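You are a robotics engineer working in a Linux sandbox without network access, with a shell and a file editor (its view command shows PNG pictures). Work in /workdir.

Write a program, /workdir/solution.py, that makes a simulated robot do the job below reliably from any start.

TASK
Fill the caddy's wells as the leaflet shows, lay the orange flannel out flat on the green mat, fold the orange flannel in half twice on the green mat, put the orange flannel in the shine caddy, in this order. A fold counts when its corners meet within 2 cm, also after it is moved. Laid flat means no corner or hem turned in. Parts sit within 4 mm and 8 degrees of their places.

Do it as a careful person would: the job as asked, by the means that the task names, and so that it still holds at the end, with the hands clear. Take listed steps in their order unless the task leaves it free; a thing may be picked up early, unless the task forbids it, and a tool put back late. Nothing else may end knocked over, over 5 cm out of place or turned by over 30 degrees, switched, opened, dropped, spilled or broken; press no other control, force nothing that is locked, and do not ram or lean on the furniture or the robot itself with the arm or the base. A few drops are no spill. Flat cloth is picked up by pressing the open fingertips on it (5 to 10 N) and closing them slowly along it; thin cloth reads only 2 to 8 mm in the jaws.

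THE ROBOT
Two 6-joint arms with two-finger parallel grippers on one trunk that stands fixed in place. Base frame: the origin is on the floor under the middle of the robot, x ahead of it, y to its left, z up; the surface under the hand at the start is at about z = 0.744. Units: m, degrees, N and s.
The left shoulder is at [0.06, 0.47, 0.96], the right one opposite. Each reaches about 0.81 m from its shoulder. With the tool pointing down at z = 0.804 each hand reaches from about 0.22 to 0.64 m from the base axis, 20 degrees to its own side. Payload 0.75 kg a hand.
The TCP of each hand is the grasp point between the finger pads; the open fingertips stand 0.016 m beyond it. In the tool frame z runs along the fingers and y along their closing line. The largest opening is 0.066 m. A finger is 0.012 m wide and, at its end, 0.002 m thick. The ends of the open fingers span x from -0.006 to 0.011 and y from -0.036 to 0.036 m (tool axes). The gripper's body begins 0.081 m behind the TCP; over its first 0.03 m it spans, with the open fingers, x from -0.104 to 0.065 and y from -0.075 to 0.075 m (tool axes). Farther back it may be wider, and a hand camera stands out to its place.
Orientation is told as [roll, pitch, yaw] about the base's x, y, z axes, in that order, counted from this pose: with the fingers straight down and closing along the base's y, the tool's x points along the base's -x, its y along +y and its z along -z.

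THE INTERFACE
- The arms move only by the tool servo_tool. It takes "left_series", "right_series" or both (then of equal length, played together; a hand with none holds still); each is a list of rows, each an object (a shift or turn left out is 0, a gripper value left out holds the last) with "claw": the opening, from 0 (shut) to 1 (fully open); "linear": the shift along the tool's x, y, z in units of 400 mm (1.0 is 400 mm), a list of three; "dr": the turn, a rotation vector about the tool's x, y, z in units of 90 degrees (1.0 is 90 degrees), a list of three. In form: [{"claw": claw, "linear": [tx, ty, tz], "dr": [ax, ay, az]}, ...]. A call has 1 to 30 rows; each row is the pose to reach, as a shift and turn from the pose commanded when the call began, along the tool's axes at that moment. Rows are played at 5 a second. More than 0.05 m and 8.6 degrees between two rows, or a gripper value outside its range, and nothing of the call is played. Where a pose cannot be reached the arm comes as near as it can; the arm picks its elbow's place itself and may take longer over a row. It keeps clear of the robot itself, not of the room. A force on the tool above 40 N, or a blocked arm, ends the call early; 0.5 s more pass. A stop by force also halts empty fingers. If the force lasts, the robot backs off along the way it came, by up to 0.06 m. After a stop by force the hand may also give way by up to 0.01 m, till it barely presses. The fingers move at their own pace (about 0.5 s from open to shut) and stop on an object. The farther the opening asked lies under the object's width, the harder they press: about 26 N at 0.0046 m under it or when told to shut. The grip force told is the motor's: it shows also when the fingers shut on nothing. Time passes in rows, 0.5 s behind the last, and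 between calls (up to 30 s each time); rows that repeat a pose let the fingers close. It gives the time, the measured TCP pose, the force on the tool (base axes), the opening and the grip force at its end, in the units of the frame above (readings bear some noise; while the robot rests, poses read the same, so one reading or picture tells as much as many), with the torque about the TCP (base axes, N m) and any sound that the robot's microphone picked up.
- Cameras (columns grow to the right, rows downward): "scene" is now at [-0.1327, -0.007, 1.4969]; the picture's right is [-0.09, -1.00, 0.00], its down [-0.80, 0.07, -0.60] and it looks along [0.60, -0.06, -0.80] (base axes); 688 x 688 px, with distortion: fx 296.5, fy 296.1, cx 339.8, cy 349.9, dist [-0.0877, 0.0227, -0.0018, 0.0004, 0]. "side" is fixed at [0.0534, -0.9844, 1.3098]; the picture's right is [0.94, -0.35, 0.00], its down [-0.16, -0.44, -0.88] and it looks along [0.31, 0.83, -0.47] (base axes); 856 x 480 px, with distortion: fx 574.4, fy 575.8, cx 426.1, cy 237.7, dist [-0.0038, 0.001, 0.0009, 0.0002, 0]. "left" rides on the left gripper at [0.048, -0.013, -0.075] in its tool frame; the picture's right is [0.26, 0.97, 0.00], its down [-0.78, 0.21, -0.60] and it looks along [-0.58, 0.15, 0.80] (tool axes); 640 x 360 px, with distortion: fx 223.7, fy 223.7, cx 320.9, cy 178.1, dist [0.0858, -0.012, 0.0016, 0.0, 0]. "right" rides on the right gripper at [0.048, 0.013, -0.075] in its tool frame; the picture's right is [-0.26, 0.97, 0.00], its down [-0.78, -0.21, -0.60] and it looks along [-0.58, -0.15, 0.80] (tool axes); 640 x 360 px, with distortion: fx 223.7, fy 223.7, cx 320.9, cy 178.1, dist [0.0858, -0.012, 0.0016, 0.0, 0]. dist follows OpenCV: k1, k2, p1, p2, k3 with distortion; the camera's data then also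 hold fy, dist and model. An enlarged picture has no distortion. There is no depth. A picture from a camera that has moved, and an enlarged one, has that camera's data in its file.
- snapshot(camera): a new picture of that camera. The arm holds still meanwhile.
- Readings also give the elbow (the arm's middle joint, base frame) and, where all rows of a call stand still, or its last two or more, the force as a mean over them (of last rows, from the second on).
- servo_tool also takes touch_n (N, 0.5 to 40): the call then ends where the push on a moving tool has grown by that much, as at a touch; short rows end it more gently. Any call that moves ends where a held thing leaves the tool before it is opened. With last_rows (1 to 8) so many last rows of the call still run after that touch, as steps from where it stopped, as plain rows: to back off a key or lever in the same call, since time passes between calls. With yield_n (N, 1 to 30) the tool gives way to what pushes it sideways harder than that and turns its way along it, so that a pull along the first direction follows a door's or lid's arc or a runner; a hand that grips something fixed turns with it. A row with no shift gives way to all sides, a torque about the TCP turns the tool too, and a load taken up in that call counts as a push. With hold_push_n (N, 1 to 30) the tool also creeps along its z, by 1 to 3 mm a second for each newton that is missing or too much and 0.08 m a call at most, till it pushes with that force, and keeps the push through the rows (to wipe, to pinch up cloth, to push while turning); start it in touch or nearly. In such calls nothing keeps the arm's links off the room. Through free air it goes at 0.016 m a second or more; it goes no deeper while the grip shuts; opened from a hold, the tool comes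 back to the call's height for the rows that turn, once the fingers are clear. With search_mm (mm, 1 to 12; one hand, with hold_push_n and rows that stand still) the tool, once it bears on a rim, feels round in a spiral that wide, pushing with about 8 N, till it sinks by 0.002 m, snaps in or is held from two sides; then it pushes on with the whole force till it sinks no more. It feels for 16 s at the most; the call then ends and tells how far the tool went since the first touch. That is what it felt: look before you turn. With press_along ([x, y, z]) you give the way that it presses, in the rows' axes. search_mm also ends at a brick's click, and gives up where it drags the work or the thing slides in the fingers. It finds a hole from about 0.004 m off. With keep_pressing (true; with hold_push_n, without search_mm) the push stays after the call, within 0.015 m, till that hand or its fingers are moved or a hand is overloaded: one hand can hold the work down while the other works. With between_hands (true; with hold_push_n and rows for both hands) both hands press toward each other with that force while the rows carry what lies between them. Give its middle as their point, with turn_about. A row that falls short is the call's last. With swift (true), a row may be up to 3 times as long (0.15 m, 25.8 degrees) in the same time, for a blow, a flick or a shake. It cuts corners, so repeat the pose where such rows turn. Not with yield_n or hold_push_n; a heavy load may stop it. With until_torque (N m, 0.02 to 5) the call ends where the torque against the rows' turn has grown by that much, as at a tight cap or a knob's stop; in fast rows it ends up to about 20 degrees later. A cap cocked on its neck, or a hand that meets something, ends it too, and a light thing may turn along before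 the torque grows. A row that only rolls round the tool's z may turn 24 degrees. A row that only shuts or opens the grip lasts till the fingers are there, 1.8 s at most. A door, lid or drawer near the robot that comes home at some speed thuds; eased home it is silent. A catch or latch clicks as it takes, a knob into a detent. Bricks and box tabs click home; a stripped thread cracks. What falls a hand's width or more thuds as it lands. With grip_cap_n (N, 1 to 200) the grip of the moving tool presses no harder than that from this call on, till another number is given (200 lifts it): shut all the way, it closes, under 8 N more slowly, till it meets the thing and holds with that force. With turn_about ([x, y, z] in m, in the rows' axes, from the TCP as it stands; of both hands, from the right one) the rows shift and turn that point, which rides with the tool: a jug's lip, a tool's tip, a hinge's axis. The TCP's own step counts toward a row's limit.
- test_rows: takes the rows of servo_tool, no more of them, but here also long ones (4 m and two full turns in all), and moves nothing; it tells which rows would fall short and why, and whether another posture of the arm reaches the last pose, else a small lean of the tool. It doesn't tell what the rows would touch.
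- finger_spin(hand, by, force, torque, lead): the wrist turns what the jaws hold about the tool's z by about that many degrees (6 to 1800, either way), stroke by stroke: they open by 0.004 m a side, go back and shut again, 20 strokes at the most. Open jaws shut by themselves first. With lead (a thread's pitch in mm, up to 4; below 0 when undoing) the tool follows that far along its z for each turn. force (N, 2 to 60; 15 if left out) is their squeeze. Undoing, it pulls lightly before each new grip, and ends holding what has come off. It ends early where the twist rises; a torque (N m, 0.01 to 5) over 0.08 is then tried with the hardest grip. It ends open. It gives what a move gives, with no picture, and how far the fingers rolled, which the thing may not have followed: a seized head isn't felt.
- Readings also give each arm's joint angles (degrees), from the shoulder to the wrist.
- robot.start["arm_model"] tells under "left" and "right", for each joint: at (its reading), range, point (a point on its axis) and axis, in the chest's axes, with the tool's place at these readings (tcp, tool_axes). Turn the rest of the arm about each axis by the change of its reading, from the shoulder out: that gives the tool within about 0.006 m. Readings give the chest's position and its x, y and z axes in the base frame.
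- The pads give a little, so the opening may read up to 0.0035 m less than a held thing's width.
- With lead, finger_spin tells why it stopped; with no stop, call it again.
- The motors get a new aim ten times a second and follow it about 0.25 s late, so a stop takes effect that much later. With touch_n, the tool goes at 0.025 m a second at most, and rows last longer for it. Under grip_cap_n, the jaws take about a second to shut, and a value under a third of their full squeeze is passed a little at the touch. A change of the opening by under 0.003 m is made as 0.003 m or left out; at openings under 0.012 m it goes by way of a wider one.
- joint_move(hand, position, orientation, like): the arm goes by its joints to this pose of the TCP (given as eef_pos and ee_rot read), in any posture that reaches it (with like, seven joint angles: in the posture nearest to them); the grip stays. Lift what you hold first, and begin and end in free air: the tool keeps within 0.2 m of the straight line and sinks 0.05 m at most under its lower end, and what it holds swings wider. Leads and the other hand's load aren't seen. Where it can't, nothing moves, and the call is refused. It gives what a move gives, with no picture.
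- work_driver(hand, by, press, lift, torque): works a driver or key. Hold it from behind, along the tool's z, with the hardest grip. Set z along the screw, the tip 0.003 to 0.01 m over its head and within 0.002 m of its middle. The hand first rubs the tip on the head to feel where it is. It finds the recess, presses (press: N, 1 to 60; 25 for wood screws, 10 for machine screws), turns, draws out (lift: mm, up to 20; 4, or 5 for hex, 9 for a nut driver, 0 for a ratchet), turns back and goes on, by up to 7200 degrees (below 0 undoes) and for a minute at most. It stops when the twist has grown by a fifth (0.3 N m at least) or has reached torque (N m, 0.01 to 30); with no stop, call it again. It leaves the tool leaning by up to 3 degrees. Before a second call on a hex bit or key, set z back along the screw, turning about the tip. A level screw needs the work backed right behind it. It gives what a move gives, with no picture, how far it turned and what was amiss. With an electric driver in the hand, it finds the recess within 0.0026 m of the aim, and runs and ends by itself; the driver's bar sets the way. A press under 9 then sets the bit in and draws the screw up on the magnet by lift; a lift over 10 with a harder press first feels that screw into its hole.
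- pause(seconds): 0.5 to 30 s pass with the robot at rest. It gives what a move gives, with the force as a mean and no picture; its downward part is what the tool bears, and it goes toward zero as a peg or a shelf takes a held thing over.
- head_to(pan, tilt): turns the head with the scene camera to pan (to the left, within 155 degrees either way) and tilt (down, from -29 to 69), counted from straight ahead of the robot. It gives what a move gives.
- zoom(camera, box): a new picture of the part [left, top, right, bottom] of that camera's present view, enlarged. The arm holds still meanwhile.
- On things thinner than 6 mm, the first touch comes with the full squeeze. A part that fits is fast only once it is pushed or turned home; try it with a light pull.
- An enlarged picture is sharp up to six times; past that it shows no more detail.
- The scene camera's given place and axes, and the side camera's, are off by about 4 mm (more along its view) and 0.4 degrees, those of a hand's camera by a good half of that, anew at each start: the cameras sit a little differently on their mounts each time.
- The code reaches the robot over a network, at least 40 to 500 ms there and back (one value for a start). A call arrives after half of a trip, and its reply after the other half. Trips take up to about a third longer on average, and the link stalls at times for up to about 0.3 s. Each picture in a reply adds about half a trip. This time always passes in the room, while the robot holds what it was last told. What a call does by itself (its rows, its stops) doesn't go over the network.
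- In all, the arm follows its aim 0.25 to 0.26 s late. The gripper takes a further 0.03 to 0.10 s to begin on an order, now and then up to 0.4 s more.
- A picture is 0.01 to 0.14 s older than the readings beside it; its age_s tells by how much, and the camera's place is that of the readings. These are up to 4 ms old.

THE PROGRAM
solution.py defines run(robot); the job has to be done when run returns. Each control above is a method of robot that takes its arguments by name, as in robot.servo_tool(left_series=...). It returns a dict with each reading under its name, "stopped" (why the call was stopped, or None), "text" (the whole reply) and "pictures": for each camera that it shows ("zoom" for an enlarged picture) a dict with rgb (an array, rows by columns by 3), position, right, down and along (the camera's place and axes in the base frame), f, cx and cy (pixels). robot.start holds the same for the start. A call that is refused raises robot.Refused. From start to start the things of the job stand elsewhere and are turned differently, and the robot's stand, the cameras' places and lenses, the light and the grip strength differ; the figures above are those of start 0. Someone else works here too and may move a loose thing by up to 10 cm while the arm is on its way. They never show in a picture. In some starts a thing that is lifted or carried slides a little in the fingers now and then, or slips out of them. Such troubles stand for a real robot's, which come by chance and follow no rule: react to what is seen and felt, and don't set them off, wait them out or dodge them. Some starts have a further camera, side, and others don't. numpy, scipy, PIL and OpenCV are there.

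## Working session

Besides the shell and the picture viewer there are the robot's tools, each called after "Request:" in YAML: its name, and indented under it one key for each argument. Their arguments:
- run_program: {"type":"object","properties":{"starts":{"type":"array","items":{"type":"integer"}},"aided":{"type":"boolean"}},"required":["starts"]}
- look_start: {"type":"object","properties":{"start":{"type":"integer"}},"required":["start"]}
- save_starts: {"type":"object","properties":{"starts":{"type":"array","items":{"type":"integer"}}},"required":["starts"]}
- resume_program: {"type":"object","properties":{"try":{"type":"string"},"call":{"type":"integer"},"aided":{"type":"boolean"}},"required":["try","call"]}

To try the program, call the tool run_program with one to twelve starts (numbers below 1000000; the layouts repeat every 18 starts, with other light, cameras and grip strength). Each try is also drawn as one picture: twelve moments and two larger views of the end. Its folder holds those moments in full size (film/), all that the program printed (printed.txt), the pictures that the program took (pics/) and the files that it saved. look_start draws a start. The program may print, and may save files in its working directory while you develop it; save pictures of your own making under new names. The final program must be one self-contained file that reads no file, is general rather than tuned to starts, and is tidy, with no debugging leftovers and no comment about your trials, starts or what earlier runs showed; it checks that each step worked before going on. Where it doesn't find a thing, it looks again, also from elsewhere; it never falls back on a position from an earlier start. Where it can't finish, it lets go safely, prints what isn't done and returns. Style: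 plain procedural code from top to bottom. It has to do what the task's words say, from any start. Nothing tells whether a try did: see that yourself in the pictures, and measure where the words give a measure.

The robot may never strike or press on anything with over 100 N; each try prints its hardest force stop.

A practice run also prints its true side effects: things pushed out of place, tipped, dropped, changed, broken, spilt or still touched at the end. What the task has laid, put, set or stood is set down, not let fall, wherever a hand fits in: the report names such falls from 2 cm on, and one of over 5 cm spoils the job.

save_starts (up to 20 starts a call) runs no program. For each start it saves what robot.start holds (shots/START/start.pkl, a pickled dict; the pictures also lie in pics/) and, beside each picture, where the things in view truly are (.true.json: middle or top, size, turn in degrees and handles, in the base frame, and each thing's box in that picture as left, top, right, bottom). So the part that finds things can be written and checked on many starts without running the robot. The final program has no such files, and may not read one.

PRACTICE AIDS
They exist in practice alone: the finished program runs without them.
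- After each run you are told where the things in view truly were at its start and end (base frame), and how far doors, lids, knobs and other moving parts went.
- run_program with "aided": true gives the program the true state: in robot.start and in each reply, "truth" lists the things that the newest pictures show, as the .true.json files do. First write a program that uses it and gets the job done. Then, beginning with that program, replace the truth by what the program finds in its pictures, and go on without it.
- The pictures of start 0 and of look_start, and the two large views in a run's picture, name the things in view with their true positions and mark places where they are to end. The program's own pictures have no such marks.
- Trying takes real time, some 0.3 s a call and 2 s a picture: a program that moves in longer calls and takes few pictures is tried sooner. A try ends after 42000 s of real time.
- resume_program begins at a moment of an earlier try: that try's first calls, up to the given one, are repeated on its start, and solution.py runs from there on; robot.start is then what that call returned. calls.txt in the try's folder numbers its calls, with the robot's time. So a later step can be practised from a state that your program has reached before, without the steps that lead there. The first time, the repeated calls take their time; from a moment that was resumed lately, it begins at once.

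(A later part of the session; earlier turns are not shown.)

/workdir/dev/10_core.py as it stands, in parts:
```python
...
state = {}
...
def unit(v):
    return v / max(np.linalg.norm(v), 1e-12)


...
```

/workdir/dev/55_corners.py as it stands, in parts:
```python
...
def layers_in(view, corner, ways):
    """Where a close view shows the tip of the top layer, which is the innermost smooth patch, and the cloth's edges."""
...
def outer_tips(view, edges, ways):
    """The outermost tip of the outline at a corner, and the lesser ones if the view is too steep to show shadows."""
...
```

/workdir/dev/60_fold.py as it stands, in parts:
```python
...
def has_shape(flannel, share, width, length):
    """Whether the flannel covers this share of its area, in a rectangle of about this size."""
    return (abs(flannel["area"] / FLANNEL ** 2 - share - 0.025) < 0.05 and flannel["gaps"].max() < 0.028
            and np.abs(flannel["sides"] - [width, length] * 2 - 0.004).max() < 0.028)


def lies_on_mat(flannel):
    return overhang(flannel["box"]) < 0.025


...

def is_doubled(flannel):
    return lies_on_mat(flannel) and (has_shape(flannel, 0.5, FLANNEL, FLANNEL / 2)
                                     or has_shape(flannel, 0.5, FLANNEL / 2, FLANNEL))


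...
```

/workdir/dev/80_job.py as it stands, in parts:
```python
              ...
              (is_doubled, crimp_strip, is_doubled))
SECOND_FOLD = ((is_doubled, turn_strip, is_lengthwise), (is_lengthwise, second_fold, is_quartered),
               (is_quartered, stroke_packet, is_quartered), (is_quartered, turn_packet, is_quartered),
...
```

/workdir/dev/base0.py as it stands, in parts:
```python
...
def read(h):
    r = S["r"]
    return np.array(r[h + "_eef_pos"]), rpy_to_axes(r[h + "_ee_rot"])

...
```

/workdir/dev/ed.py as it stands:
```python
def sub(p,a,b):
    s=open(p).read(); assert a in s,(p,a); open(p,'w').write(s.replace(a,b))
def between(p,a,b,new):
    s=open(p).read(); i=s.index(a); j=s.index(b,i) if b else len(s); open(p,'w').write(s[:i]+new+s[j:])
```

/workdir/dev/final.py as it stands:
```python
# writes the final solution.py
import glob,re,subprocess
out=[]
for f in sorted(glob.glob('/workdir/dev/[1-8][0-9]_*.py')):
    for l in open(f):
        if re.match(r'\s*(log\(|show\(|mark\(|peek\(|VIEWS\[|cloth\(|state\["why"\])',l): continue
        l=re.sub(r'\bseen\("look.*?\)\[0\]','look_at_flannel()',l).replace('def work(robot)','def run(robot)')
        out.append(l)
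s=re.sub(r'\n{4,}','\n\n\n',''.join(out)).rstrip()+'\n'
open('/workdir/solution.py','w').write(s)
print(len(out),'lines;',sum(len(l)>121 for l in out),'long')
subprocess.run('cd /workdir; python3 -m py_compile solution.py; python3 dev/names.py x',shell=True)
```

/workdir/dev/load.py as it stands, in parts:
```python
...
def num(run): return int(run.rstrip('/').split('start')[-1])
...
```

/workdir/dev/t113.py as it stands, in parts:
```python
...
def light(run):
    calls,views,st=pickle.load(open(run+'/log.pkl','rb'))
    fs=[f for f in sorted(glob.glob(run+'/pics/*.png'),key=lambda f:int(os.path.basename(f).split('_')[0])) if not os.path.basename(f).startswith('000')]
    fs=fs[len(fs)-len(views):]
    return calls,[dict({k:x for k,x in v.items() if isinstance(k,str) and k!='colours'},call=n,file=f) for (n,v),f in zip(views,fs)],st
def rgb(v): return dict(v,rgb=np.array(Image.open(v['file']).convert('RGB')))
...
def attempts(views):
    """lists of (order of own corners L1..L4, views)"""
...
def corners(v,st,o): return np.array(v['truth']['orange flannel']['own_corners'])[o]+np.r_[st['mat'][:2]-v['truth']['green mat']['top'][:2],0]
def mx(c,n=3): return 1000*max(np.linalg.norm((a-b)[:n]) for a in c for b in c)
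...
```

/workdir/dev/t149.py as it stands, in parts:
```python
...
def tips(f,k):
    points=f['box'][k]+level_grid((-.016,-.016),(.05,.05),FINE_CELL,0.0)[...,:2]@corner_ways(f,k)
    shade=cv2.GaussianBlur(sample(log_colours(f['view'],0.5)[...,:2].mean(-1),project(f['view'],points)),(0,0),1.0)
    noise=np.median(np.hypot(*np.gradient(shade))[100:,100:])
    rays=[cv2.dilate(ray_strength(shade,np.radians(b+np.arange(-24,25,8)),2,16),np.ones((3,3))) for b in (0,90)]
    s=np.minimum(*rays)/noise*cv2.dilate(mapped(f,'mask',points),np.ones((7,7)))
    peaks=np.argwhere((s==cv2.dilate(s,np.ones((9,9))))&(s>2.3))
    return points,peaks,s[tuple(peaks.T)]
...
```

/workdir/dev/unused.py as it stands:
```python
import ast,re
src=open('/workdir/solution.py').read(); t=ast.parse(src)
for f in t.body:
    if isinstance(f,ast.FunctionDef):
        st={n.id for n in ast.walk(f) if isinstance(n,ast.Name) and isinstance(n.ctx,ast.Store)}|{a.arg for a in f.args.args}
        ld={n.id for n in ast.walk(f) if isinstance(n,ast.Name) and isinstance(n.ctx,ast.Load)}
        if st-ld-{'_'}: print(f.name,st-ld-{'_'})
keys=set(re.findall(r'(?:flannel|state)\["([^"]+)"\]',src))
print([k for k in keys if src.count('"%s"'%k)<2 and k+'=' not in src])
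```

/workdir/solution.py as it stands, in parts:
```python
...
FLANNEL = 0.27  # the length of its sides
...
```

```bash
cd /workdir && cat dev/t164.py | head -50; cat > dev/t170.py <<'E'
# close views vs truth
exec(open('dev/t113.py').read())
for run in sys.argv[1:]:
    calls,views,st=light(run); state.update(st)
    for n,(o,vs) in enumerate(attempts(views)):
        k=0
        for v in vs:
            if v['tag']!='close': continue
            c=corners(v,st,o); corner,ways=v['corner']
            near=[i for i in range(4) if np.linalg.norm((c[i]-corner)[:2])<0.09]
            V=rgb(v); top,edges=layers_in(V,corner,ways); tips=np.r_[[top],outer_tips(V,edges,ways)]
            s=np.linalg.norm(np.cross(tips[:, None] - tips, unit(corner - v["position"])), axis=2).max()
            print(num(run),n,k,'meas %.1f'%(1000*s),'true %.1f xy %.1f'%(mx(c[near]),mx(c[near],2)),' '.join('L%d(%3.0f %3.0f %2.0f)'%(i+1,*(1000*(c[i]-corner)@ways.T),1000*c[i,2]-744) for i in near)); k+=1
E
python3 dev/t170.py runs/125_start*
```

```text
# production tip detector on run 124's hand views. t164.py stages azs
import sys
exec(open('dev/t113.py').read())
def drawn(v,corner,ways,aslant,text):
    tip,pts=layers_in(v,corner,ways); top,edges=state['why']; tips=np.r_[[tip],outer_tips(v,pts,ways)[:1 if aslant else None]]
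    im=v['rgb'].copy(); im[edges&~top]=(255,0,255)
    cv2.drawContours(im,cv2.findContours(np.uint8(top),cv2.RETR_EXTERNAL,cv2.CHAIN_APPROX_NONE)[0],-1,(0,255,255),1)
    for q in project(v,tips): cv2.circle(im,(int(q[0]),int(q[1])),6,(255,255,255),2)
    cv2.putText(im,text+' est %.0f'%across(v,corner,tips),(5,28),0,0.9,(255,255,255),2)
    return cv2.resize(im,(384,216),interpolation=cv2.INTER_AREA)
def across(view, corner, tips): return 1000*np.linalg.norm(np.cross(tips[:, None] - tips, unit(corner - view['position'])), axis=2).max()
def sheet(ims,n=6):
    while len(ims)%n: ims.append(0*ims[0])
    Image.fromarray(np.vstack([np.hstack(ims[i:i+n]) for i in range(0,len(ims),n)])).save('pics/m.png')
if sys.argv[0].endswith('t164.py'):
  ims=[]
  for d in pickle.load(open('dev/cv.pkl','rb')):
    if d['stage']+d['az'] not in sys.argv[1].split(',') or d['n'] in (56,59): continue
    corner=at_height(d['corner'],MAT_Z+.009); c=d['c'][[0,2,3]] if d['n'] in(48,54,55) else d['c']
    ims.append(drawn(rgb(d['v']),corner,d['ways'],d['az']!='top','%d %s true %.0f proj %.0f'%(d['n'],d['az'],mx(c),across(d['v'],corner,c))))
  sheet(ims)
60 0 0 meas 2.1 true 6.4 xy 4.0 L1(  3   1  3) L2(  3   5  8)
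60 0 1 meas 47.6 true 49.1 xy 47.9 L3( 49  27 19) L4(  8   2  8)
61 0 0 meas 3.5 true 10.5 xy 3.2 L1(  1  10  2) L2(  4  11 12)
61 0 1 meas 1.6 true 3.0 xy 2.2 L3(  4   2  5) L4(  5   4  3)
61 0 2 meas 21.5 true 20.7 xy 20.4 L1( -0  -1  3) L2(  2  -1  8) L3( -2  -2 10) L4( 18  -5 12)
61 0 3 meas 21.3 true 20.7 xy 20.4 L1( -0  -1  3) L2(  2  -1  8) L3( -2  -2 10) L4( 18  -5 12)
61 0 4 meas 18.2 true 17.5 xy 17.5 L1( -1  -3  8) L2(  0  -2 12) L3( -2   1 14) L4( 14  -4 15)
61 0 5 meas 16.8 true 17.5 xy 17.5 L1( -1  -3  8) L2(  0  -2 12) L3( -2   1 14) L4( 14  -4 15)
62 0 0 meas 1.7 true 9.4 xy 6.3 L1(  8   7  1) L2(  2   8  8)
62 0 1 meas 12.9 true 14.3 xy 10.2 L3( 15  11 17) L4( 13   1  7)
62 0 2 meas 5.6 true 11.9 xy 11.0 L1(  3   4  1) L2( -1   7  1) L3( -1  -4  4) L4(  2  -4  6)
62 0 3 meas 4.9 true 11.9 xy 11.0 L1(  3   4  1) L2( -1   7  1) L3( -1  -4  4) L4(  2  -4  6)
62 0 4 meas 9.4 true 9.9 xy 8.5 L1(  4  -0  4) L2( -0   4  5) L3(  0  -3  8) L4(  7  -0 10)
62 0 5 meas 10.7 true 9.9 xy 8.5 L1(  4  -0  4) L2( -0   4  5) L3(  0  -3  8) L4(  7  -0 10)
63 0 0 meas 1.6 true 12.8 xy 8.1 L1(  9  11  1) L2(  1   9 11)
63 0 1 meas 1.9 true 21.8 xy 21.4 L3(  6  15  1) L4( 24   4  5)
64 0 0 meas 10.8 true 11.7 xy 8.5 L1(  0   8  1) L2(  8   4  9)
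64 0 1 meas 23.0 true 29.8 xy 29.7 L3(-13  22  6) L4(  6  -1  8)
64 0 2 meas 12.7 true 15.8 xy 10.6 L1( -4  -0  1) L2(  0  -1  8) L3(  0  -4 11) L4( -6   4 16)
64 0 3 meas 12.1 true 15.8 xy 10.6 L1( -4  -0  1) L2(  0  -1  8) L3(  0  -4 11) L4( -6   4 16)
64 0 4 meas 16.3 true 18.0 xy 5.8 L1( -5  -4  3) L2( -3  -1 11) L3( -1  -3 13) L4( -3   2 20)
64 0 5 meas 8.7 true 18.0 xy 5.8 L1( -5  -4  3) L2( -3  -1 11) L3( -1  -3 13) L4( -3   2 20)
65 0 0 meas 1.9 true 8.7 xy 8.5 L1(  9   4  4) L2(  3   9  6)
65 0 1 meas 10.5 true 9.0 xy 8.9 L3( 13  10  6) L4(  8   2  7)
65 0 2 meas 11.0 true 12.6 xy 9.2 L1(  1  -2  1) L2(  2   1  3) L3(  0  -3  6) L4(  8  -6 11)
65 0 3 meas 10.0 true 12.6 xy 9.2 L1(  1  -2  1) L2(  2   1  3) L3(  0  -3  6) L4(  8  -6 11)
65 0 4 meas 10.7 true 11.4 xy 7.2 L1(  2  -1  5) L2( -0   3  8) L3(  0   1 11) L4(  7   1 15)
65 0 5 meas 8.1 true 11.4 xy 7.2 L1(  2  -1  5) L2( -0   3  8) L3(  0   1 11) L4(  7   1 15)
66 0 0 meas 19.7 true 30.0 xy 21.4 L1( 20   5  1) L2(  2  16 22)
66 0 1 meas 24.4 true 52.0 xy 51.9 L3( 50  19  4) L4(  1   1  7)
66 0 2 meas 1.7 true 28.4 xy 28.4 L1( 15  -3  1) L2(  2  23  2) L4( -3   0  1)
66 0 3 meas 17.9 true 28.4 xy 28.4 L1( 15  -3  1) L2(  2  23  2) L4( -3   0  1)
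67 0 0 meas 4.3 true 5.9 xy 3.2 L1(  1   7  5) L2(  3   8 10)
67 0 1 meas 2.5 true 6.4 xy 2.2 L3( 14   2 17) L4( 12   1 11)
68 0 0 meas 1.4 true 2.4 xy 2.2 L1(  2   4  6) L2( -0   5  7)
68 0 1 meas 5.5 true 12.4 xy 3.0 L3(  4   5 13) L4(  4   2  1)
68 0 2 meas 10.3 true 10.3 xy 9.5 L1(  3   1  2) L2( -1   2  3) L3(  1  -1  5) L4(  8  -1  7)
68 0 3 meas 10.8 true 10.3 xy 9.5 L1(  3   1  2) L2( -1   2  3) L3(  1  -1  5) L4(  8  -1  7)
68 0 4 meas 16.1 true 14.5 xy 14.1 L1(  0   1  7) L2( -0   4  7) L3(  1   4  9) L4( 13   1 10)
68 0 5 meas 15.0 true 14.5 xy 14.1 L1(  0   1  7) L2( -0   4  7) L3(  1   4  9) L4( 13   1 10)
69 0 0 meas 1.4 true 5.8 xy 5.0 L1(  6   6  6) L2(  2   9  9)
69 0 1 meas 7.2 true 19.9 xy 8.6 L3( 17   6 19) L4(  9   1  1)
69 0 2 meas 16.9 true 17.3 xy 10.3 L1(  6   4  1) L2(  3   7  4) L3( -1  -1  7) L4(  9   3 18)
69 0 3 meas 13.8 true 17.3 xy 10.3 L1(  6   4  1) L2(  3   7  4) L3( -1  -1  7) L4(  9   3 18)
69 0 4 meas 22.0 true 19.7 xy 11.4 L1(  9  -0  4) L2(  8   2  6) L3(  4  -3 11) L4( 15   1 23)
69 0 5 meas 16.8 true 19.7 xy 11.4 L1(  9  -0  4) L2(  8   2  6) L3(  4  -3 11) L4( 15   1 23)
70 0 0 meas 1.7 true 4.9 xy 4.5 L1(  7   8  7) L2(  2   9  9)
70 0 1 meas 7.7 true 8.1 xy 7.0 L3(  8  10 14) L4(  8   3 10)
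70 0 2 meas 6.2 true 8.2 xy 8.0 L1(  9  -0  3) L2(  5   2  4) L3(  1  -1  5) L4(  5  -2  6)
70 0 3 meas 6.3 true 8.2 xy 8.0 L1(  9  -0  3) L2(  5   2  4) L3(  1  -1  5) L4(  5  -2  6)
70 0 4 meas 6.4 true 8.3 xy 8.1 L1(  8  -0  6) L2(  5   3  6) L3(  1   3  8) L4(  5   2  9)
70 0 5 meas 8.3 true 8.3 xy 8.1 L1(  8  -0  6) L2(  5   3  6) L3(  1   3  8) L4(  5   2  9)
71 0 0 meas 10.9 true 14.8 xy 8.6 L1(  0   8  4) L2(  7   2 16)
71 0 1 meas 1.9 true 12.8 xy 12.7 L3( 12  11  7) L4( 20   2  6)
71 0 2 meas 15.1 true 14.7 xy 10.0 L1(  6   5  4) L2(  7  -1  7) L3( -1  -3 10) L4(  9  -3 16)
71 0 3 meas 13.6 true 14.7 xy 10.0 L1(  6   5  4) L2(  7  -1  7) L3( -1  -3 10) L4(  9  -3 16)
71 0 4 meas 23.3 true 18.2 xy 15.0 L1(  3  -4  7) L2(  4  -6 14) L3(  1  -3 14) L4( 15  -8 20)
71 0 5 meas 16.8 true 18.2 xy 15.0 L1(  3  -4  7) L2(  4  -6 14) L3(  1  -3 14) L4( 15  -8 20)
```

```bash
cd /workdir && cat > dev/ed_tmp.py <<'E'
exec(open('dev/ed.py').read())
sub('dev/60_fold.py','''def is_doubled(flannel):
    return lies_on_mat(flannel) and (has_shape(flannel, 0.5, FLANNEL, FLANNEL / 2)
                                     or has_shape(flannel, 0.5, FLANNEL / 2, FLANNEL))
''','''def is_strip(flannel):
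    return has_shape(flannel, 0.5, FLANNEL, FLANNEL / 2) or has_shape(flannel, 0.5, FLANNEL / 2, FLANNEL)


def is_doubled(flannel):
    return is_strip(flannel) and lies_on_mat(flannel)
''')
sub('dev/80_job.py','''SECOND_FOLD = ((is_doubled, turn_strip, is_lengthwise), (is_lengthwise, second_fold, is_quartered),''','''SECOND_FOLD = ((is_strip, turn_strip, is_lengthwise), (is_strip, second_fold, is_quartered),''')
E
python3 dev/ed_tmp.py && python3 dev/final.py && python3 dev/unused.py && awk 'length>120' solution.py | wc -l && wc solution.py && sed -n 1,420p solution.py
```

```text
UNDEFINED []
unused ['run']
2776 lines; 0 long
[]
0
  2775  16788 134123 solution.py
"""Fills the shine caddy, lays the flannel flat, folds it twice and puts it in the caddy."""
import contextlib
import itertools
import math
import re

import cv2
import numpy as np
from scipy.ndimage import gaussian_filter1d, maximum_filter1d, median_filter
from scipy.optimize import least_squares
from scipy.signal import find_peaks
from scipy.spatial.transform import Rotation

# ---------------------------------------------------------------- the robot

HANDS = ("left", "right")
SIDE = {"left": 1.0, "right": -1.0}
SHOULDER = {hand: np.array([0.06, 0.47 * SIDE[hand], 0.96]) for hand in HANDS}
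UPPER_ARM, FOREARM, WRIST_TO_TCP = 0.3058, 0.300, 0.1997
TIP = 0.016  # the fingertips beyond the TCP
FULL_OPENING = 0.066
JOINT_LOW = np.radians([-170, -85, 14, -150, 12, -165])
JOINT_HIGH = np.radians([170, 79.5, 160, 150, 120, 165])
JOINT_FRICTION = np.array([0.0031, 0.0139, 0.0120, 0.0032, 0.0041, 0.0071])  # rad of command lost to friction
JOINT_SOFTNESS = np.array([0.0, 0.029, 0.030, 0.045, 0.045, 0.056])  # rad of sag per unit of gravity load
JOINT_STIFFNESS = np.array([50.0, 300.0, 250.0, 12.0, 42.0, 12.0])  # N m for each rad
FINGERTIP = np.array([0.003, 0.0, TIP])  # midway between the ends of the fingers, in tool axes
PLATFORM_X, PLATFORM_Z = 0.18, 0.83  # front edge and top of the robot's stand
UP = np.array([0.0, 0.0, 1.0])
FINGERS_DOWN = np.diag([-1.0, 1.0, -1.0])

# What the program knows: the robot, its last readings, its calibration and the places of things.
state = {}


class Trouble(Exception):
    """A step could not be done."""


# ---------------------------------------------------------------- geometry

def unit(v):
    return v / max(np.linalg.norm(v), 1e-12)


def turn(vector):
    return Rotation.from_rotvec(vector).as_matrix()


def turn_between(start, end):
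    """The rotation vector, in base axes, that takes one set of axes to another."""
    return Rotation.from_matrix(end @ start.T).as_rotvec()


def at_height(point, z):
    return np.array([point[0], point[1], z])


def heading(angle):
    return np.array([math.cos(angle), math.sin(angle), 0.0])


def bearing(vector):
    return math.atan2(vector[1], vector[0])


def wrapped(angle, period=2 * math.pi):
    return (angle + period / 2) % period - period / 2


def from_frame(frame, points):
    """Base coordinates of points given in a level frame (x, y, yaw)."""
    return np.asarray(points, float) @ turn(UP * frame[2]).T + [frame[0], frame[1], 0.0]


def to_frame(frame, points):
    return (np.asarray(points, float) - [frame[0], frame[1], 0.0]) @ turn(UP * frame[2])


# ---------------------------------------------------------------- kinematics

def joints_of(hand, position, axes):
    """The six joint angles that give a TCP pose, with the elbow up."""
    reach = position - WRIST_TO_TCP * axes[:, 2] - SHOULDER[hand]
    out, length = unit(at_height(reach, 0.0)), np.linalg.norm(reach)
    across = np.array([-out[1], out[0], 0.0])
    cosine = (UPPER_ARM ** 2 + length ** 2 - FOREARM ** 2) / (2 * UPPER_ARM * length)
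    rise = math.atan2(reach[2], reach @ out) + math.acos(min(cosine, 1.0))
    forearm = unit(reach - UPPER_ARM * (math.cos(rise) * out + math.sin(rise) * UP))
    hinge = unit(np.cross(forearm, axes[:, 2]))
    return np.array([
        bearing(out), math.pi / 2 - rise, rise - math.atan2(forearm[2], forearm @ out),
        math.atan2(np.cross(across, hinge) @ forearm, across @ hinge),
        math.acos(np.clip(forearm @ axes[:, 2], -1, 1)),
        math.atan2(np.cross(hinge, axes[:, 1]) @ axes[:, 2], hinge @ axes[:, 1])])


def arm_shape(hand, q):
    """Elbow, wrist, wrist hinge axis and tool axes for six joint angles."""
    out = heading(q[0])
    across = np.array([-out[1], out[0], 0.0])
    elbow = SHOULDER[hand] + UPPER_ARM * (math.sin(q[1]) * out + math.cos(q[1]) * UP)
    forearm = math.sin(q[1] + q[2]) * out + math.cos(q[1] + q[2]) * UP
    hinge = math.cos(q[3]) * across + math.sin(q[3]) * np.cross(forearm, across)
    z = math.cos(q[4]) * forearm + math.sin(q[4]) * np.cross(hinge, forearm)
    y = math.cos(q[5]) * hinge + math.sin(q[5]) * np.cross(z, hinge)
    return elbow, elbow + FOREARM * forearm, hinge, np.array([np.cross(y, z), y, z]).T


def pose_of(hand, q):
    _, wrist, _, axes = arm_shape(hand, q)
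    return wrist + WRIST_TO_TCP * axes[:, 2], axes


def gravity_load(hand, q):
    """The pull of the arm's weight on each joint, as a lever length."""
    elbow, wrist, hinge, axes = arm_shape(hand, q)
    tcp = wrist + WRIST_TO_TCP * axes[:, 2]
    out, shoulder = heading(q[0]), SHOULDER[hand]
    hand_moment = np.cross(tcp - wrist - 0.04 * axes[:, 0], -UP)
    return np.array([0.0, (elbow + tcp - 2 * shoulder) @ out, (0.7 * wrist + 0.3 * tcp - elbow) @ out,
                     hand_moment @ unit(wrist - elbow), hand_moment @ hinge, hand_moment @ axes[:, 2]])


def joint_error(hand, q, errors):
    """How far the joints truly stand beyond their readings."""
    load = gravity_load(hand, q)
    return errors[:6] + errors[6:12] * load + errors[12:18] * np.tanh(load / 0.01)


def true_pose(hand, q, errors):
    position, axes = pose_of(hand, q + joint_error(hand, q, errors))
    return position + errors[18:21] + axes @ errors[21:24], axes


def readings_for(hand, position, axes):
    """The joint readings at which the tool truly has this pose."""
    errors = state["errors"][hand]
    q = joints_of(hand, position - errors[18:21] - axes @ errors[21:24], axes)
    return q - joint_error(hand, q - errors[:6], errors)


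def within_reach(hand, position, axes):
    q = readings_for(hand, position, axes)
    return bool(np.all(q > JOINT_LOW) and np.all(q < JOINT_HIGH))


def tool_axes(facing, lean=np.zeros(3)):
    """Fingers down with the camera looking along a bearing, then the tips swung toward lean (rad)."""
    return turn(np.cross(lean, UP)) @ turn(UP * facing) @ FINGERS_DOWN


def attitude(axes):
    """The facing and the lean of these tool axes."""
    lean = math.acos(min(-axes[2, 2], 1.0)) * unit(at_height(axes[:, 2], 0.0))
    return bearing(turn(np.cross(UP, lean)) @ -axes[:, 0]), lean


def outward(hand, position):
    return unit(at_height(position - SHOULDER[hand], 0.0))


# ---------------------------------------------------------------- moving

def command(name, **arguments):
    reply = getattr(state["robot"], name)(**arguments)
    if "left_eef_pos" in reply:
        state["readings"] = reply
    return reply


def read_pose(hand):
    readings = state["readings"]
    axes = Rotation.from_euler("xyz", readings[hand + "_ee_rot"], degrees=True).as_matrix() @ FINGERS_DOWN
    return np.array(readings[hand + "_eef_pos"]), axes


def read_joints(hand):
    return joints_of(hand, *read_pose(hand))


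def hand_pose(hand):
    """Where the tool truly is."""
    return true_pose(hand, read_joints(hand), state["errors"][hand])


def opening(hand):
    return state["readings"][hand + "_grip_width"]


def give(hand, q):
    """How far each joint gives way for each newton that pushes the fingertips up."""
    heights = [(position + axes @ FINGERTIP)[2]
               for position, axes in (pose_of(hand, q + step) for step in 1e-5 * np.eye(7, 6))]
    return (np.array(heights[:6]) - heights[6]) / 1e-5 / JOINT_STIFFNESS


def motor_aim(hand, q, going):
    """The pose to command so that the soft joints, going this way, come to rest at readings q."""
    aim = q - JOINT_SOFTNESS * gravity_load(hand, q) + JOINT_FRICTION * going + state["trim"][hand]
    return pose_of(hand, aim - state["push"][hand] * give(hand, q) if state["push"][hand] else aim)


def play(aims, claws=None, **options):
    """Plays lists of commanded poses, for one hand or both, in one call."""
    series = {}
    for hand, poses in aims.items():
        origin, frame = state["aim"][hand]
        rows = [{"linear": (frame.T @ (position - origin) / 0.4).tolist(),
                 "dr": (frame.T @ turn_between(frame, axes) / (math.pi / 2)).tolist()} for position, axes in poses]
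        for row, claw in zip(rows, (claws or {}).get(hand, [])):
            row["claw"] = float(np.clip(claw, 0.0, 1.0))
        series[hand + "_series"] = rows
    reply = command("servo_tool", **series, **options)
    short = re.search(r"hand out of reach.*?row (\d+)", reply["text"])
    for hand, poses in aims.items():
        state["aim"][hand] = poses[int(short[1]) - 1 if short else -1]
        if reply["stopped"]:
            take_stock(hand)
        elif short:
            state["goal"][hand] = hand_pose(hand)
            state["astray"].add(hand)
    return dict(reply, stopped=reply["stopped"] or short)


def take_stock(hand):
    """Takes the pose that the readings tell as the goal, after a call that ended at a place of its own."""
    state["goal"][hand] = hand_pose(hand)
    state["going"][hand], state["push"][hand] = np.zeros(6), 0.0
    state["aim"][hand] = motor_aim(hand, read_joints(hand), 0.0)
    state["astray"].add(hand)


def blend(hand, start, end, share, swing):
    """A pose between two others: on the straight line, or swinging round the shoulder.

    The wrist rolls the way that its range allows, which is not always the shorter one."""
    first, last = start[0] - SHOULDER[hand], end[0] - SHOULDER[hand]
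    angle = wrapped(bearing(last) - bearing(first))
    (facing, lean), (end_facing, end_lean) = attitude(start[1]), attitude(end[1])
    roll = wrapped(end_facing - bearing(last)) - wrapped(facing - bearing(first))
    swung, whole = turn(UP * angle * share * swing), turn(-UP * angle * swing)
    return (SHOULDER[hand] + swung @ (first + share * (whole @ last - first)),
            tool_axes(facing + share * (angle + roll), swung @ (lean + share * (whole @ end_lean - lean))))


def follow(paths, step=0.03, swing=False, jaws=None, widths=None, **options):
    """Takes the hands together through lists of true poses, at most step metres a row.

    With jaws, their opening changes evenly to that width on the way; widths gives an opening for each row."""
    aims = {hand: [] for hand in paths}
    for leg in range(len(next(iter(paths.values())))):
        ends = {hand: (state["goal"][hand], path[leg]) for hand, path in paths.items()}
        count = 1
        for hand, (start, end) in ends.items():
            middle = blend(hand, start, end, 0.5, swing)
            for a, b in ((start, middle), (middle, end)):
                count = max(count, math.ceil(2 * np.linalg.norm(b[0] - a[0]) / step - 1e-6),
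                            math.ceil(2 * np.linalg.norm(turn_between(a[1], b[1])) / 0.11))
        for hand, (start, end) in ends.items():
            last = readings_for(hand, *start)
            for row in range(1, count + 1):
                q = readings_for(hand, *blend(hand, start, end, row / count, swing))
                state["going"][hand] = np.clip(state["going"][hand] + (q - last) / 0.002, -1, 1)
                aims[hand].append(motor_aim(hand, q, state["going"][hand]))
                last = q
            state["goal"][hand] = end
    aims = short_rows(aims)
    rows = len(next(iter(aims.values())))
    claws = {} if jaws is None else {hand: claw_ramp(hand, jaws, rows) for hand in aims}
    if widths is not None:
        claws = {hand: np.r_[widths, [widths[-1]] * rows][:rows] / FULL_OPENING for hand in aims}
    for first in range(0, rows, 30):
        reply = play({hand: poses[first:first + 30] for hand, poses in aims.items()},
                     {hand: ramp[first:first + 30] for hand, ramp in claws.items()}, **options)
        if reply["stopped"]:
            break
    return reply


def claw_ramp(hand, width, rows):
    return np.linspace(opening(hand), width, rows + 1)[1:] / FULL_OPENING


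def short_rows(aims):
    """Splits the rows that would be too long to be played."""
    split = {hand: [] for hand in aims}
    for row in range(len(next(iter(aims.values())))):
        ends = {hand: (poses[row - 1] if row else state["aim"][hand], poses[row]) for hand, poses in aims.items()}
        count = math.ceil(max(max(np.linalg.norm(b[0] - a[0]) / 0.049, np.linalg.norm(turn_between(a[1], b[1])) / 0.147,
                                  1.0) for a, b in ends.values()))
        for hand, (start, end) in ends.items():
            split[hand] += [blend(hand, start, end, (k + 1) / count, False) for k in range(count)]
    return split


def move(hand, position, axes=None, **options):
    return follow({hand: [(position, state["goal"][hand][1] if axes is None else axes)]}, **options)


def settle(hands, tolerance=0.001, tries=4):
    """Nudges the joints until the hands rest at their goals, within a tolerance or one for each axis."""
    for _ in range(tries):
        aims = {}
        for hand in hands:
            if np.linalg.norm((hand_pose(hand)[0] - state["goal"][hand][0]) / tolerance) > 1:
                wanted = readings_for(hand, *state["goal"][hand])
                miss = wanted - read_joints(hand)
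                miss[np.abs(miss) < 0.0006] = 0.0
                reverse = miss * state["going"][hand] < 0
                state["trim"][hand] = np.clip(state["trim"][hand] + np.where(reverse, 0.5, 1.0) * miss, -0.04, 0.04)
                state["going"][hand] = np.where(miss != 0, np.sign(miss) * np.where(reverse, 0.7, 1.0),
                                                state["going"][hand])
                aims[hand] = [motor_aim(hand, wanted, state["going"][hand])]
        if not aims:
            break
        play(short_rows(aims))


def set_jaws(widths, rows=1, **options):
    """Opens or closes the jaws of some hands to the given widths, over so many rows."""
    claws = {hand: claw_ramp(hand, width, rows) for hand, width in widths.items()}
    return play({hand: [state["aim"][hand]] * rows for hand in widths}, claws, **options)


def reset_aim(hand):
    """Commands the present goal outright, so that the commanded pose is known again. Only in free air."""
    state["trim"][hand] = np.zeros(6)
    position, axes = motor_aim(hand, readings_for(hand, *state["goal"][hand]), state["going"][hand])
    angles = Rotation.from_matrix(axes @ FINGERS_DOWN).as_euler("xyz", degrees=True)
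    try:
        command("joint_move", hand=hand, position=position.tolist(), orientation=angles.tolist(),
                like=state["readings"][hand + "_joint angles"])
        state["aim"][hand] = (position, axes)
        state["astray"].discard(hand)
    except state["robot"].Refused:
        take_stock(hand)


def park(hands):
    """Lifts the hands and swings them aside, out of the scene camera's view of the bench."""
    paths = {}
    for hand in hands:
        position = state["goal"][hand][0]
        state["trim"][hand] = np.zeros(6)
        out = outward(hand, position)
        span = min((position - SHOULDER[hand]) @ out, 0.4)
        facing = math.radians(35) * SIDE[hand]
        rest = at_height(SHOULDER[hand] + 0.27 * heading(facing), 1.06)
        if np.linalg.norm(position - rest) > 0.08:
            paths[hand] = [(at_height(SHOULDER[hand] + span * out, 1.0), tool_axes(bearing(out))),
                           (rest, tool_axes(facing))]
    if paths:
        follow(paths, step=0.04, swing=True)
    for hand in sorted(state["astray"] & set(hands)):
        reset_aim(hand)


# ---------------------------------------------------------------- cameras

def camera_axes(view):
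    return np.array([view["right"], view["down"], view["along"]]).T


def placed(view, position, axes):
    return dict(view, position=position, right=axes[:, 0], down=axes[:, 1], along=axes[:, 2])


def project(view, points):
    local = (np.asarray(points, float) - view["position"]) @ camera_axes(view)
    depth = np.maximum(local[..., 2], 1e-3)
    x, y = np.clip(local[..., 0] / depth, -2, 2), np.clip(local[..., 1] / depth, -2, 2)
    k1, k2, p1, p2, k3 = view.get("dist", np.zeros(5))
    r2 = x * x + y * y
    scale = 1 + r2 * (k1 + r2 * (k2 + r2 * k3))
    u = x * scale + 2 * p1 * x * y + p2 * (r2 + 2 * x * x)
    v = y * scale + p1 * (r2 + 2 * y * y) + 2 * p2 * x * y
    return np.stack([view["f"] * u + view["cx"], view.get("fy", view["f"]) * v + view["cy"]], -1)


def sample(image, pixels):
    """Values of a picture at pixels; zero outside it."""
    shape = pixels.shape[:-1]
    flat = pixels.reshape(-1, 2).astype(np.float32)
    grid = np.resize(flat, (-(-max(len(flat), 1) // 1024), 1024, 2))
    values = cv2.remap(image, grid, None, cv2.INTER_LINEAR)
    return values.reshape((-1,) + image.shape[2:])[:len(flat)].reshape(shape + image.shape[2:])


def level_grid(low, high, cell, z):
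    xs, ys = np.meshgrid(np.arange(low[0], high[0], cell), np.arange(low[1], high[1], cell), indexing="ij")
    return np.stack([xs, ys, np.full_like(xs, z)], -1)


def corrected_scene(view, errors):
    return placed(view, view["position"] + errors[:3], turn(errors[3:6]) @ camera_axes(view))


def scene_view():
    view = command("snapshot", camera="scene")["pictures"]["scene"]
    state["lens"] = view
    return corrected_scene(view, state["scene errors"])


def scene_views():
    """Wide views for as long as a thing is not found: twice as the head stands, then with the head turned."""
    for pan in (None, None, -12.0, 12.0, 0.0):
        if pan is not None:
            command("head_to", pan=pan, tilt=55.0)
        yield scene_view()


def scene_zoom(points):
    """An enlarged picture from the scene camera that holds these points."""
    pixels = project(corrected_scene(state["lens"], state["scene errors"]), points)
    size = np.array(state["lens"]["rgb"].shape[1::-1], float)
    half = min(max(np.ptp(pixels, axis=0).max() / 2, size[0] / 12), size.min() / 2)
    middle = np.clip((pixels.min(0) + pixels.max(0)) / 2, half, size - half)
    view = command("zoom", camera="scene", box=np.r_[middle - half, middle + half].tolist())["pictures"]["zoom"]
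    return corrected_scene(view, state["scene errors"])
```

```bash
cd /workdir && grep -n "^# -----" solution.py && awk '/^# -+ .*handling|^# -+ .*cloth/{f=1} f' solution.py | head -0; cat dev/70_stow.py
```

```text
14:# ---------------------------------------------------------------- the robot
40:# ---------------------------------------------------------------- geometry
80:# ---------------------------------------------------------------- kinematics
163:# ---------------------------------------------------------------- moving
359:# ---------------------------------------------------------------- cameras
459:# ---------------------------------------------------------------- the mat and the caddy
728:# ---------------------------------------------------------------- calibrating the arms
826:# ---------------------------------------------------------------- placing the fingertips
963:# ---------------------------------------------------------------- seeing the parts
1201:# ---------------------------------------------------------------- filling the wells
1486:# ---------------------------------------------------------------- seeing the flannel
1737:# ---------------------------------------------------------------- handling cloth
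1848:# ---------------------------------------------------------------- holding the flannel by a hem
2007:# ---------------------------------------------------------------- smoothing hems
2070:# ---------------------------------------------------------------- laying the flannel flat
2280:# ---------------------------------------------------------------- looking closely at corners
2353:# ---------------------------------------------------------------- folding
2652:# ---------------------------------------------------------------- putting the flannel in the caddy
2686:# ---------------------------------------------------------------- the job


# ---------------------------------------------------------------- putting the flannel in the caddy

TRAY_MIDDLE = np.array([0.04, 0.0, 0.0])  # in the caddy's frame
TRAY_HALF = np.array([0.0975, 0.115])
# The way of the closed corner over the tray's left wall: left of the tray's middle, height over its floor, and turn.
STOW_PATH = ((0.2, 0.023, -0.2), (0.15, 0.05, -0.4), (0.08, 0.05, -0.6), (0.0, 0.05, -0.6), (-0.05, 0.03, -0.6),
             (-0.07, 0.008, -0.6))


def stow(flannel):
    """The right hand pinches the closed corner, which keeps the layers together, and draws it into the tray."""
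    find_caddy([])
    corner = flannel["box"][open_corner(flannel) - 2]
    inward = level(flannel["box"].mean(0) - corner)
    pose = pressing("right", corner + 0.017 * inward, bearing(np.cross(inward, UP)), 0, 3.0 * inward)
    if pose is None:
        raise Trouble("the folded flannel is out of reach")
    approach({"right": pose})
    if not pinch({"right": pose}, {"right": 0.023 * inward}, 0.05, 9.0, 0.012 * UP):
        return
    log("THICK %.4f" % thickness("right")); cloth("up")
    start = to_frame(state["caddy"], held_point("right")) - TRAY_MIDDLE
    stages = [stage for stage in STOW_PATH[:-1] if stage[0] < start[1]] + [STOW_PATH[-1]]
    follow({"right": [carrying("right", from_frame(state["caddy"], TRAY_MIDDLE + [0.016, left, TRAY_Z + height]),
                               state["caddy"][2] + math.pi / 4 + angle) for left, height, angle in stages]}, step=0.012)
    cloth("laid")
    state["open corner"] = heading(math.pi / 2)
    set_jaws({"right": 0.03}, 4)
    go(goals(["right"]), 0.09 * UP, step=0.015)


def is_stowed(flannel):
    inside = np.abs(to_frame(state["caddy"], flannel["box"]) - TRAY_MIDDLE)[:, :2] < TRAY_HALF + (0.025, 0.008)
    return is_quartered(flannel) and inside.all()
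```

```bash
cd /workdir && cat dev/47_iron.py | head -220
```

```text
# ---------------------------------------------------------------- smoothing hems

STROKE = {"roll": -2.5, "depth": FULL_OPENING / 2}  # the inner finger bears, and the outer one ends on the spot


def stroke(poses, inward):
    """One finger of each hand holds the cloth while the other strokes it outward, till the jaws are open at a pose."""
    firsts = {hand: shifted(pose, FULL_OPENING / 2 * inward) for hand, pose in poses.items()}
    come_over(firsts)
    go(firsts, 0.03 * UP, step=0.02, jaws=0.0)
    press(firsts, 6.0)
    slide_jaws({hand: -FULL_OPENING / 2 * inward for hand in poses}, FULL_OPENING)
    peek(poses, "swept")
    rise(poses, 0.035 * UP)


def grips_at(point, inward, **options):
    """Each hand that reaches a spot of a hem, with its pose and the way along its jaws, the best first."""
    for slant, hand in itertools.product(np.radians([0, 20, -20, 40, -40]), nearer_first(point)):
        way = heading(bearing(inward) + slant)
        pose = hem_grip(hand, (point, way), point + outward(hand, point), 0, **options)
        if pose is not None and is_free(hand, *shifted(pose, options["depth"] * way), 0.0):
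            yield hand, pose, way


def stroke_spot(point, inward):
    """One hand strokes the cloth out toward a point. False if no hand reaches it."""
    for hand, pose, way in grips_at(point, inward, **STROKE):
        log("STROKE", hand, point, "%.0f" % math.degrees(bearing(way)))
        park([other(hand)])
        stroke({hand: pose}, way)
        return True
    return False


def crimp(point, inward):
    """One hand comes down on a raised hem, pinches a low ridge there and opens it, so that the hem stays down."""
    for hand, pose, way in itertools.islice(grips_at(point, inward, depth=0.023), 1):
        log("CRIMP", hand, point, "%.0f %.0f" % (math.degrees(bearing(inward)), math.degrees(bearing(way))), np.degrees(attitude(pose[1])[1]).round())
        park([other(hand)])
        come_over({hand: shifted(pose, 0.02 * way)})
        go({hand: pose}, 0.02 * way + 0.028 * UP, step=0.02, jaws=0.038)
        settle([hand], 0.0015, 1)
        press({hand: pose}, 8.0)
        set_jaws({hand: 0.022}, 6)
        peek([hand], "ridge")
        set_jaws({hand: 0.044}, 8)
        rise([hand], 0.06 * UP)


def far_spots(left, right):
    """The spots for both hands at the very ends of a far hem."""
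    along = level(right - left)
    return {hand: (end + SIDE[hand] * 0.013 * along, np.cross(along, UP)) for hand, end in zip(HANDS, (left, right))}


def stroke_hem(left, right, pitch):
    """Strokes out both ends of the far hem, with both hands at once where they have room."""
    spots = far_spots(left, right)
    poses = hem_grips(spots, pitch, **STROKE)
    log("IRON", left, right, bool(poses))
    if poses:
        stroke(poses, spots["left"][1])
    else:
        for spot in spots.values():
            stroke_spot(*spot)
```

```bash
cd /workdir && cp solution.py dev/final_126.py && sed -n 2686,2776p solution.py && grep -nE "log\(|peek\(|VIEWS|seen\(|cloth\(\"|show\(|mark\(" solution.py | grep -v "np.log" | head
```

```text
# ---------------------------------------------------------------- the job

TASKS = ("fill the caddy's wells", "lay the flannel flat on the mat", "fold it twice", "put it in the caddy")
# Steps with the flannel, each between the test of what it needs and the test of its outcome.
FIRST_FOLD = ((is_flat, first_fold, is_doubled), (is_doubled, stroke_strip, is_doubled),
              (is_doubled, crimp_strip, is_doubled))
SECOND_FOLD = ((is_strip, turn_strip, is_lengthwise), (is_strip, second_fold, is_quartered),
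               (is_quartered, stroke_packet, is_quartered), (is_quartered, turn_packet, is_quartered),
               (is_quartered, crimp_packet, is_packet))
STOWING = ((is_packet, stow, is_stowed),)
ATTEMPTS = 13


def get_ready():
    """Finds the mat and the caddy, and measures how the hands differ from their readings."""
    park(HANDS)
    survey()
    for hand in HANDS:
        calibrate(hand)
        park([hand])
    state["ready"] = True


def carry_out(steps, flannel):
    """Takes steps in turn, and repeats one that fell short as long as the flannel allows. Gives the flannel's map."""
    for as_needed, step, as_wanted in steps:
        for repeats in range(3):
            state["repeats"] = repeats
            step(flannel)
            release()
            flannel = look_at_flannel()
            if as_wanted(flannel):
                break
            if repeats == 2 or not as_needed(flannel):
                raise Trouble(f"the flannel did not lie as it should after {step.__name__}")
    return flannel


def fold_and_put_away():
    """Lays the flannel flat, folds it twice and puts it in the caddy. Spoilt folds are shaken out first."""
    if state["done"] > 1:
        hang_out(look_at_flannel(), state["open corner"])
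        release()
    state["done"] = 1
    flannel = lay_flat()
    state["done"], state["open corner"] = 2, heading(math.pi / 4)
    check_hems(carry_out(FIRST_FOLD, flannel))
    check_packet(carry_out(SECOND_FOLD, look_at_flannel()))
    state["done"] = 3
    check_packet(carry_out(STOWING, look_at_flannel()))
    state["done"] = 4


def do_the_rest():
    """Does what is not done yet, and makes sure at the end that the wells are still filled."""
    if not state["ready"]:
        get_ready()
    if state["done"] == 0:
        fill_wells()
    if state["done"] < len(TASKS):
        fold_and_put_away()
    fill_wells()


def let_go_safely():
    """Sets down a part or lays down the flannel, if a hand holds it, and clears the hands away."""
    for hand in HANDS:
        if opening(hand) > 0.015 and state["readings"][hand + "_finger_force"] > 10:
            for _ in range(2):
                play({hand: [state["aim"][hand]] * 25}, **push_down([hand], 3.0))
                take_stock(hand)
            withdraw(hand, PARTS[0])
    release()


def run(robot):
    begin(robot)
    state.update(ready=False, done=0, filled=[])
    for attempt in range(ATTEMPTS):
        # The margin that is kept under the allowed 2 cm shrinks as attempts run out.
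        state["leeway"] = 0.0023 * (attempt / ATTEMPTS) ** 2
        try:
            do_the_rest()
            return
        except Exception as trouble:
            print("A step failed:", trouble)
            with contextlib.suppress(Trouble, robot.Refused):
                let_go_safely()
    undone = TASKS[:len(state["filled"]) < len(PARTS)] + TASKS[max(state["done"], 1):]
    print("Not done:", "; ".join(undone) or "the last look at the wells")
498:def bench_seen(view):
718:        state["bench"], rough = bench_seen(wide), spot_caddy(wide, state["mat"])
1096:        state["bench"] = bench_seen(view)
1105:    state["bench"] = bench_seen(wide)
1133:    state["bench"] = bench_seen(view)
1156:def well_seen(view, number, foot):
1375:    well = well_seen(view, number, foot)
1502:    red = np.where(colours[..., 0] > math.log(256), np.maximum(red, green + 0.7 * (green - blue)), red)  # overexposed
1725:        state["bench"] = bench_seen(view)
```

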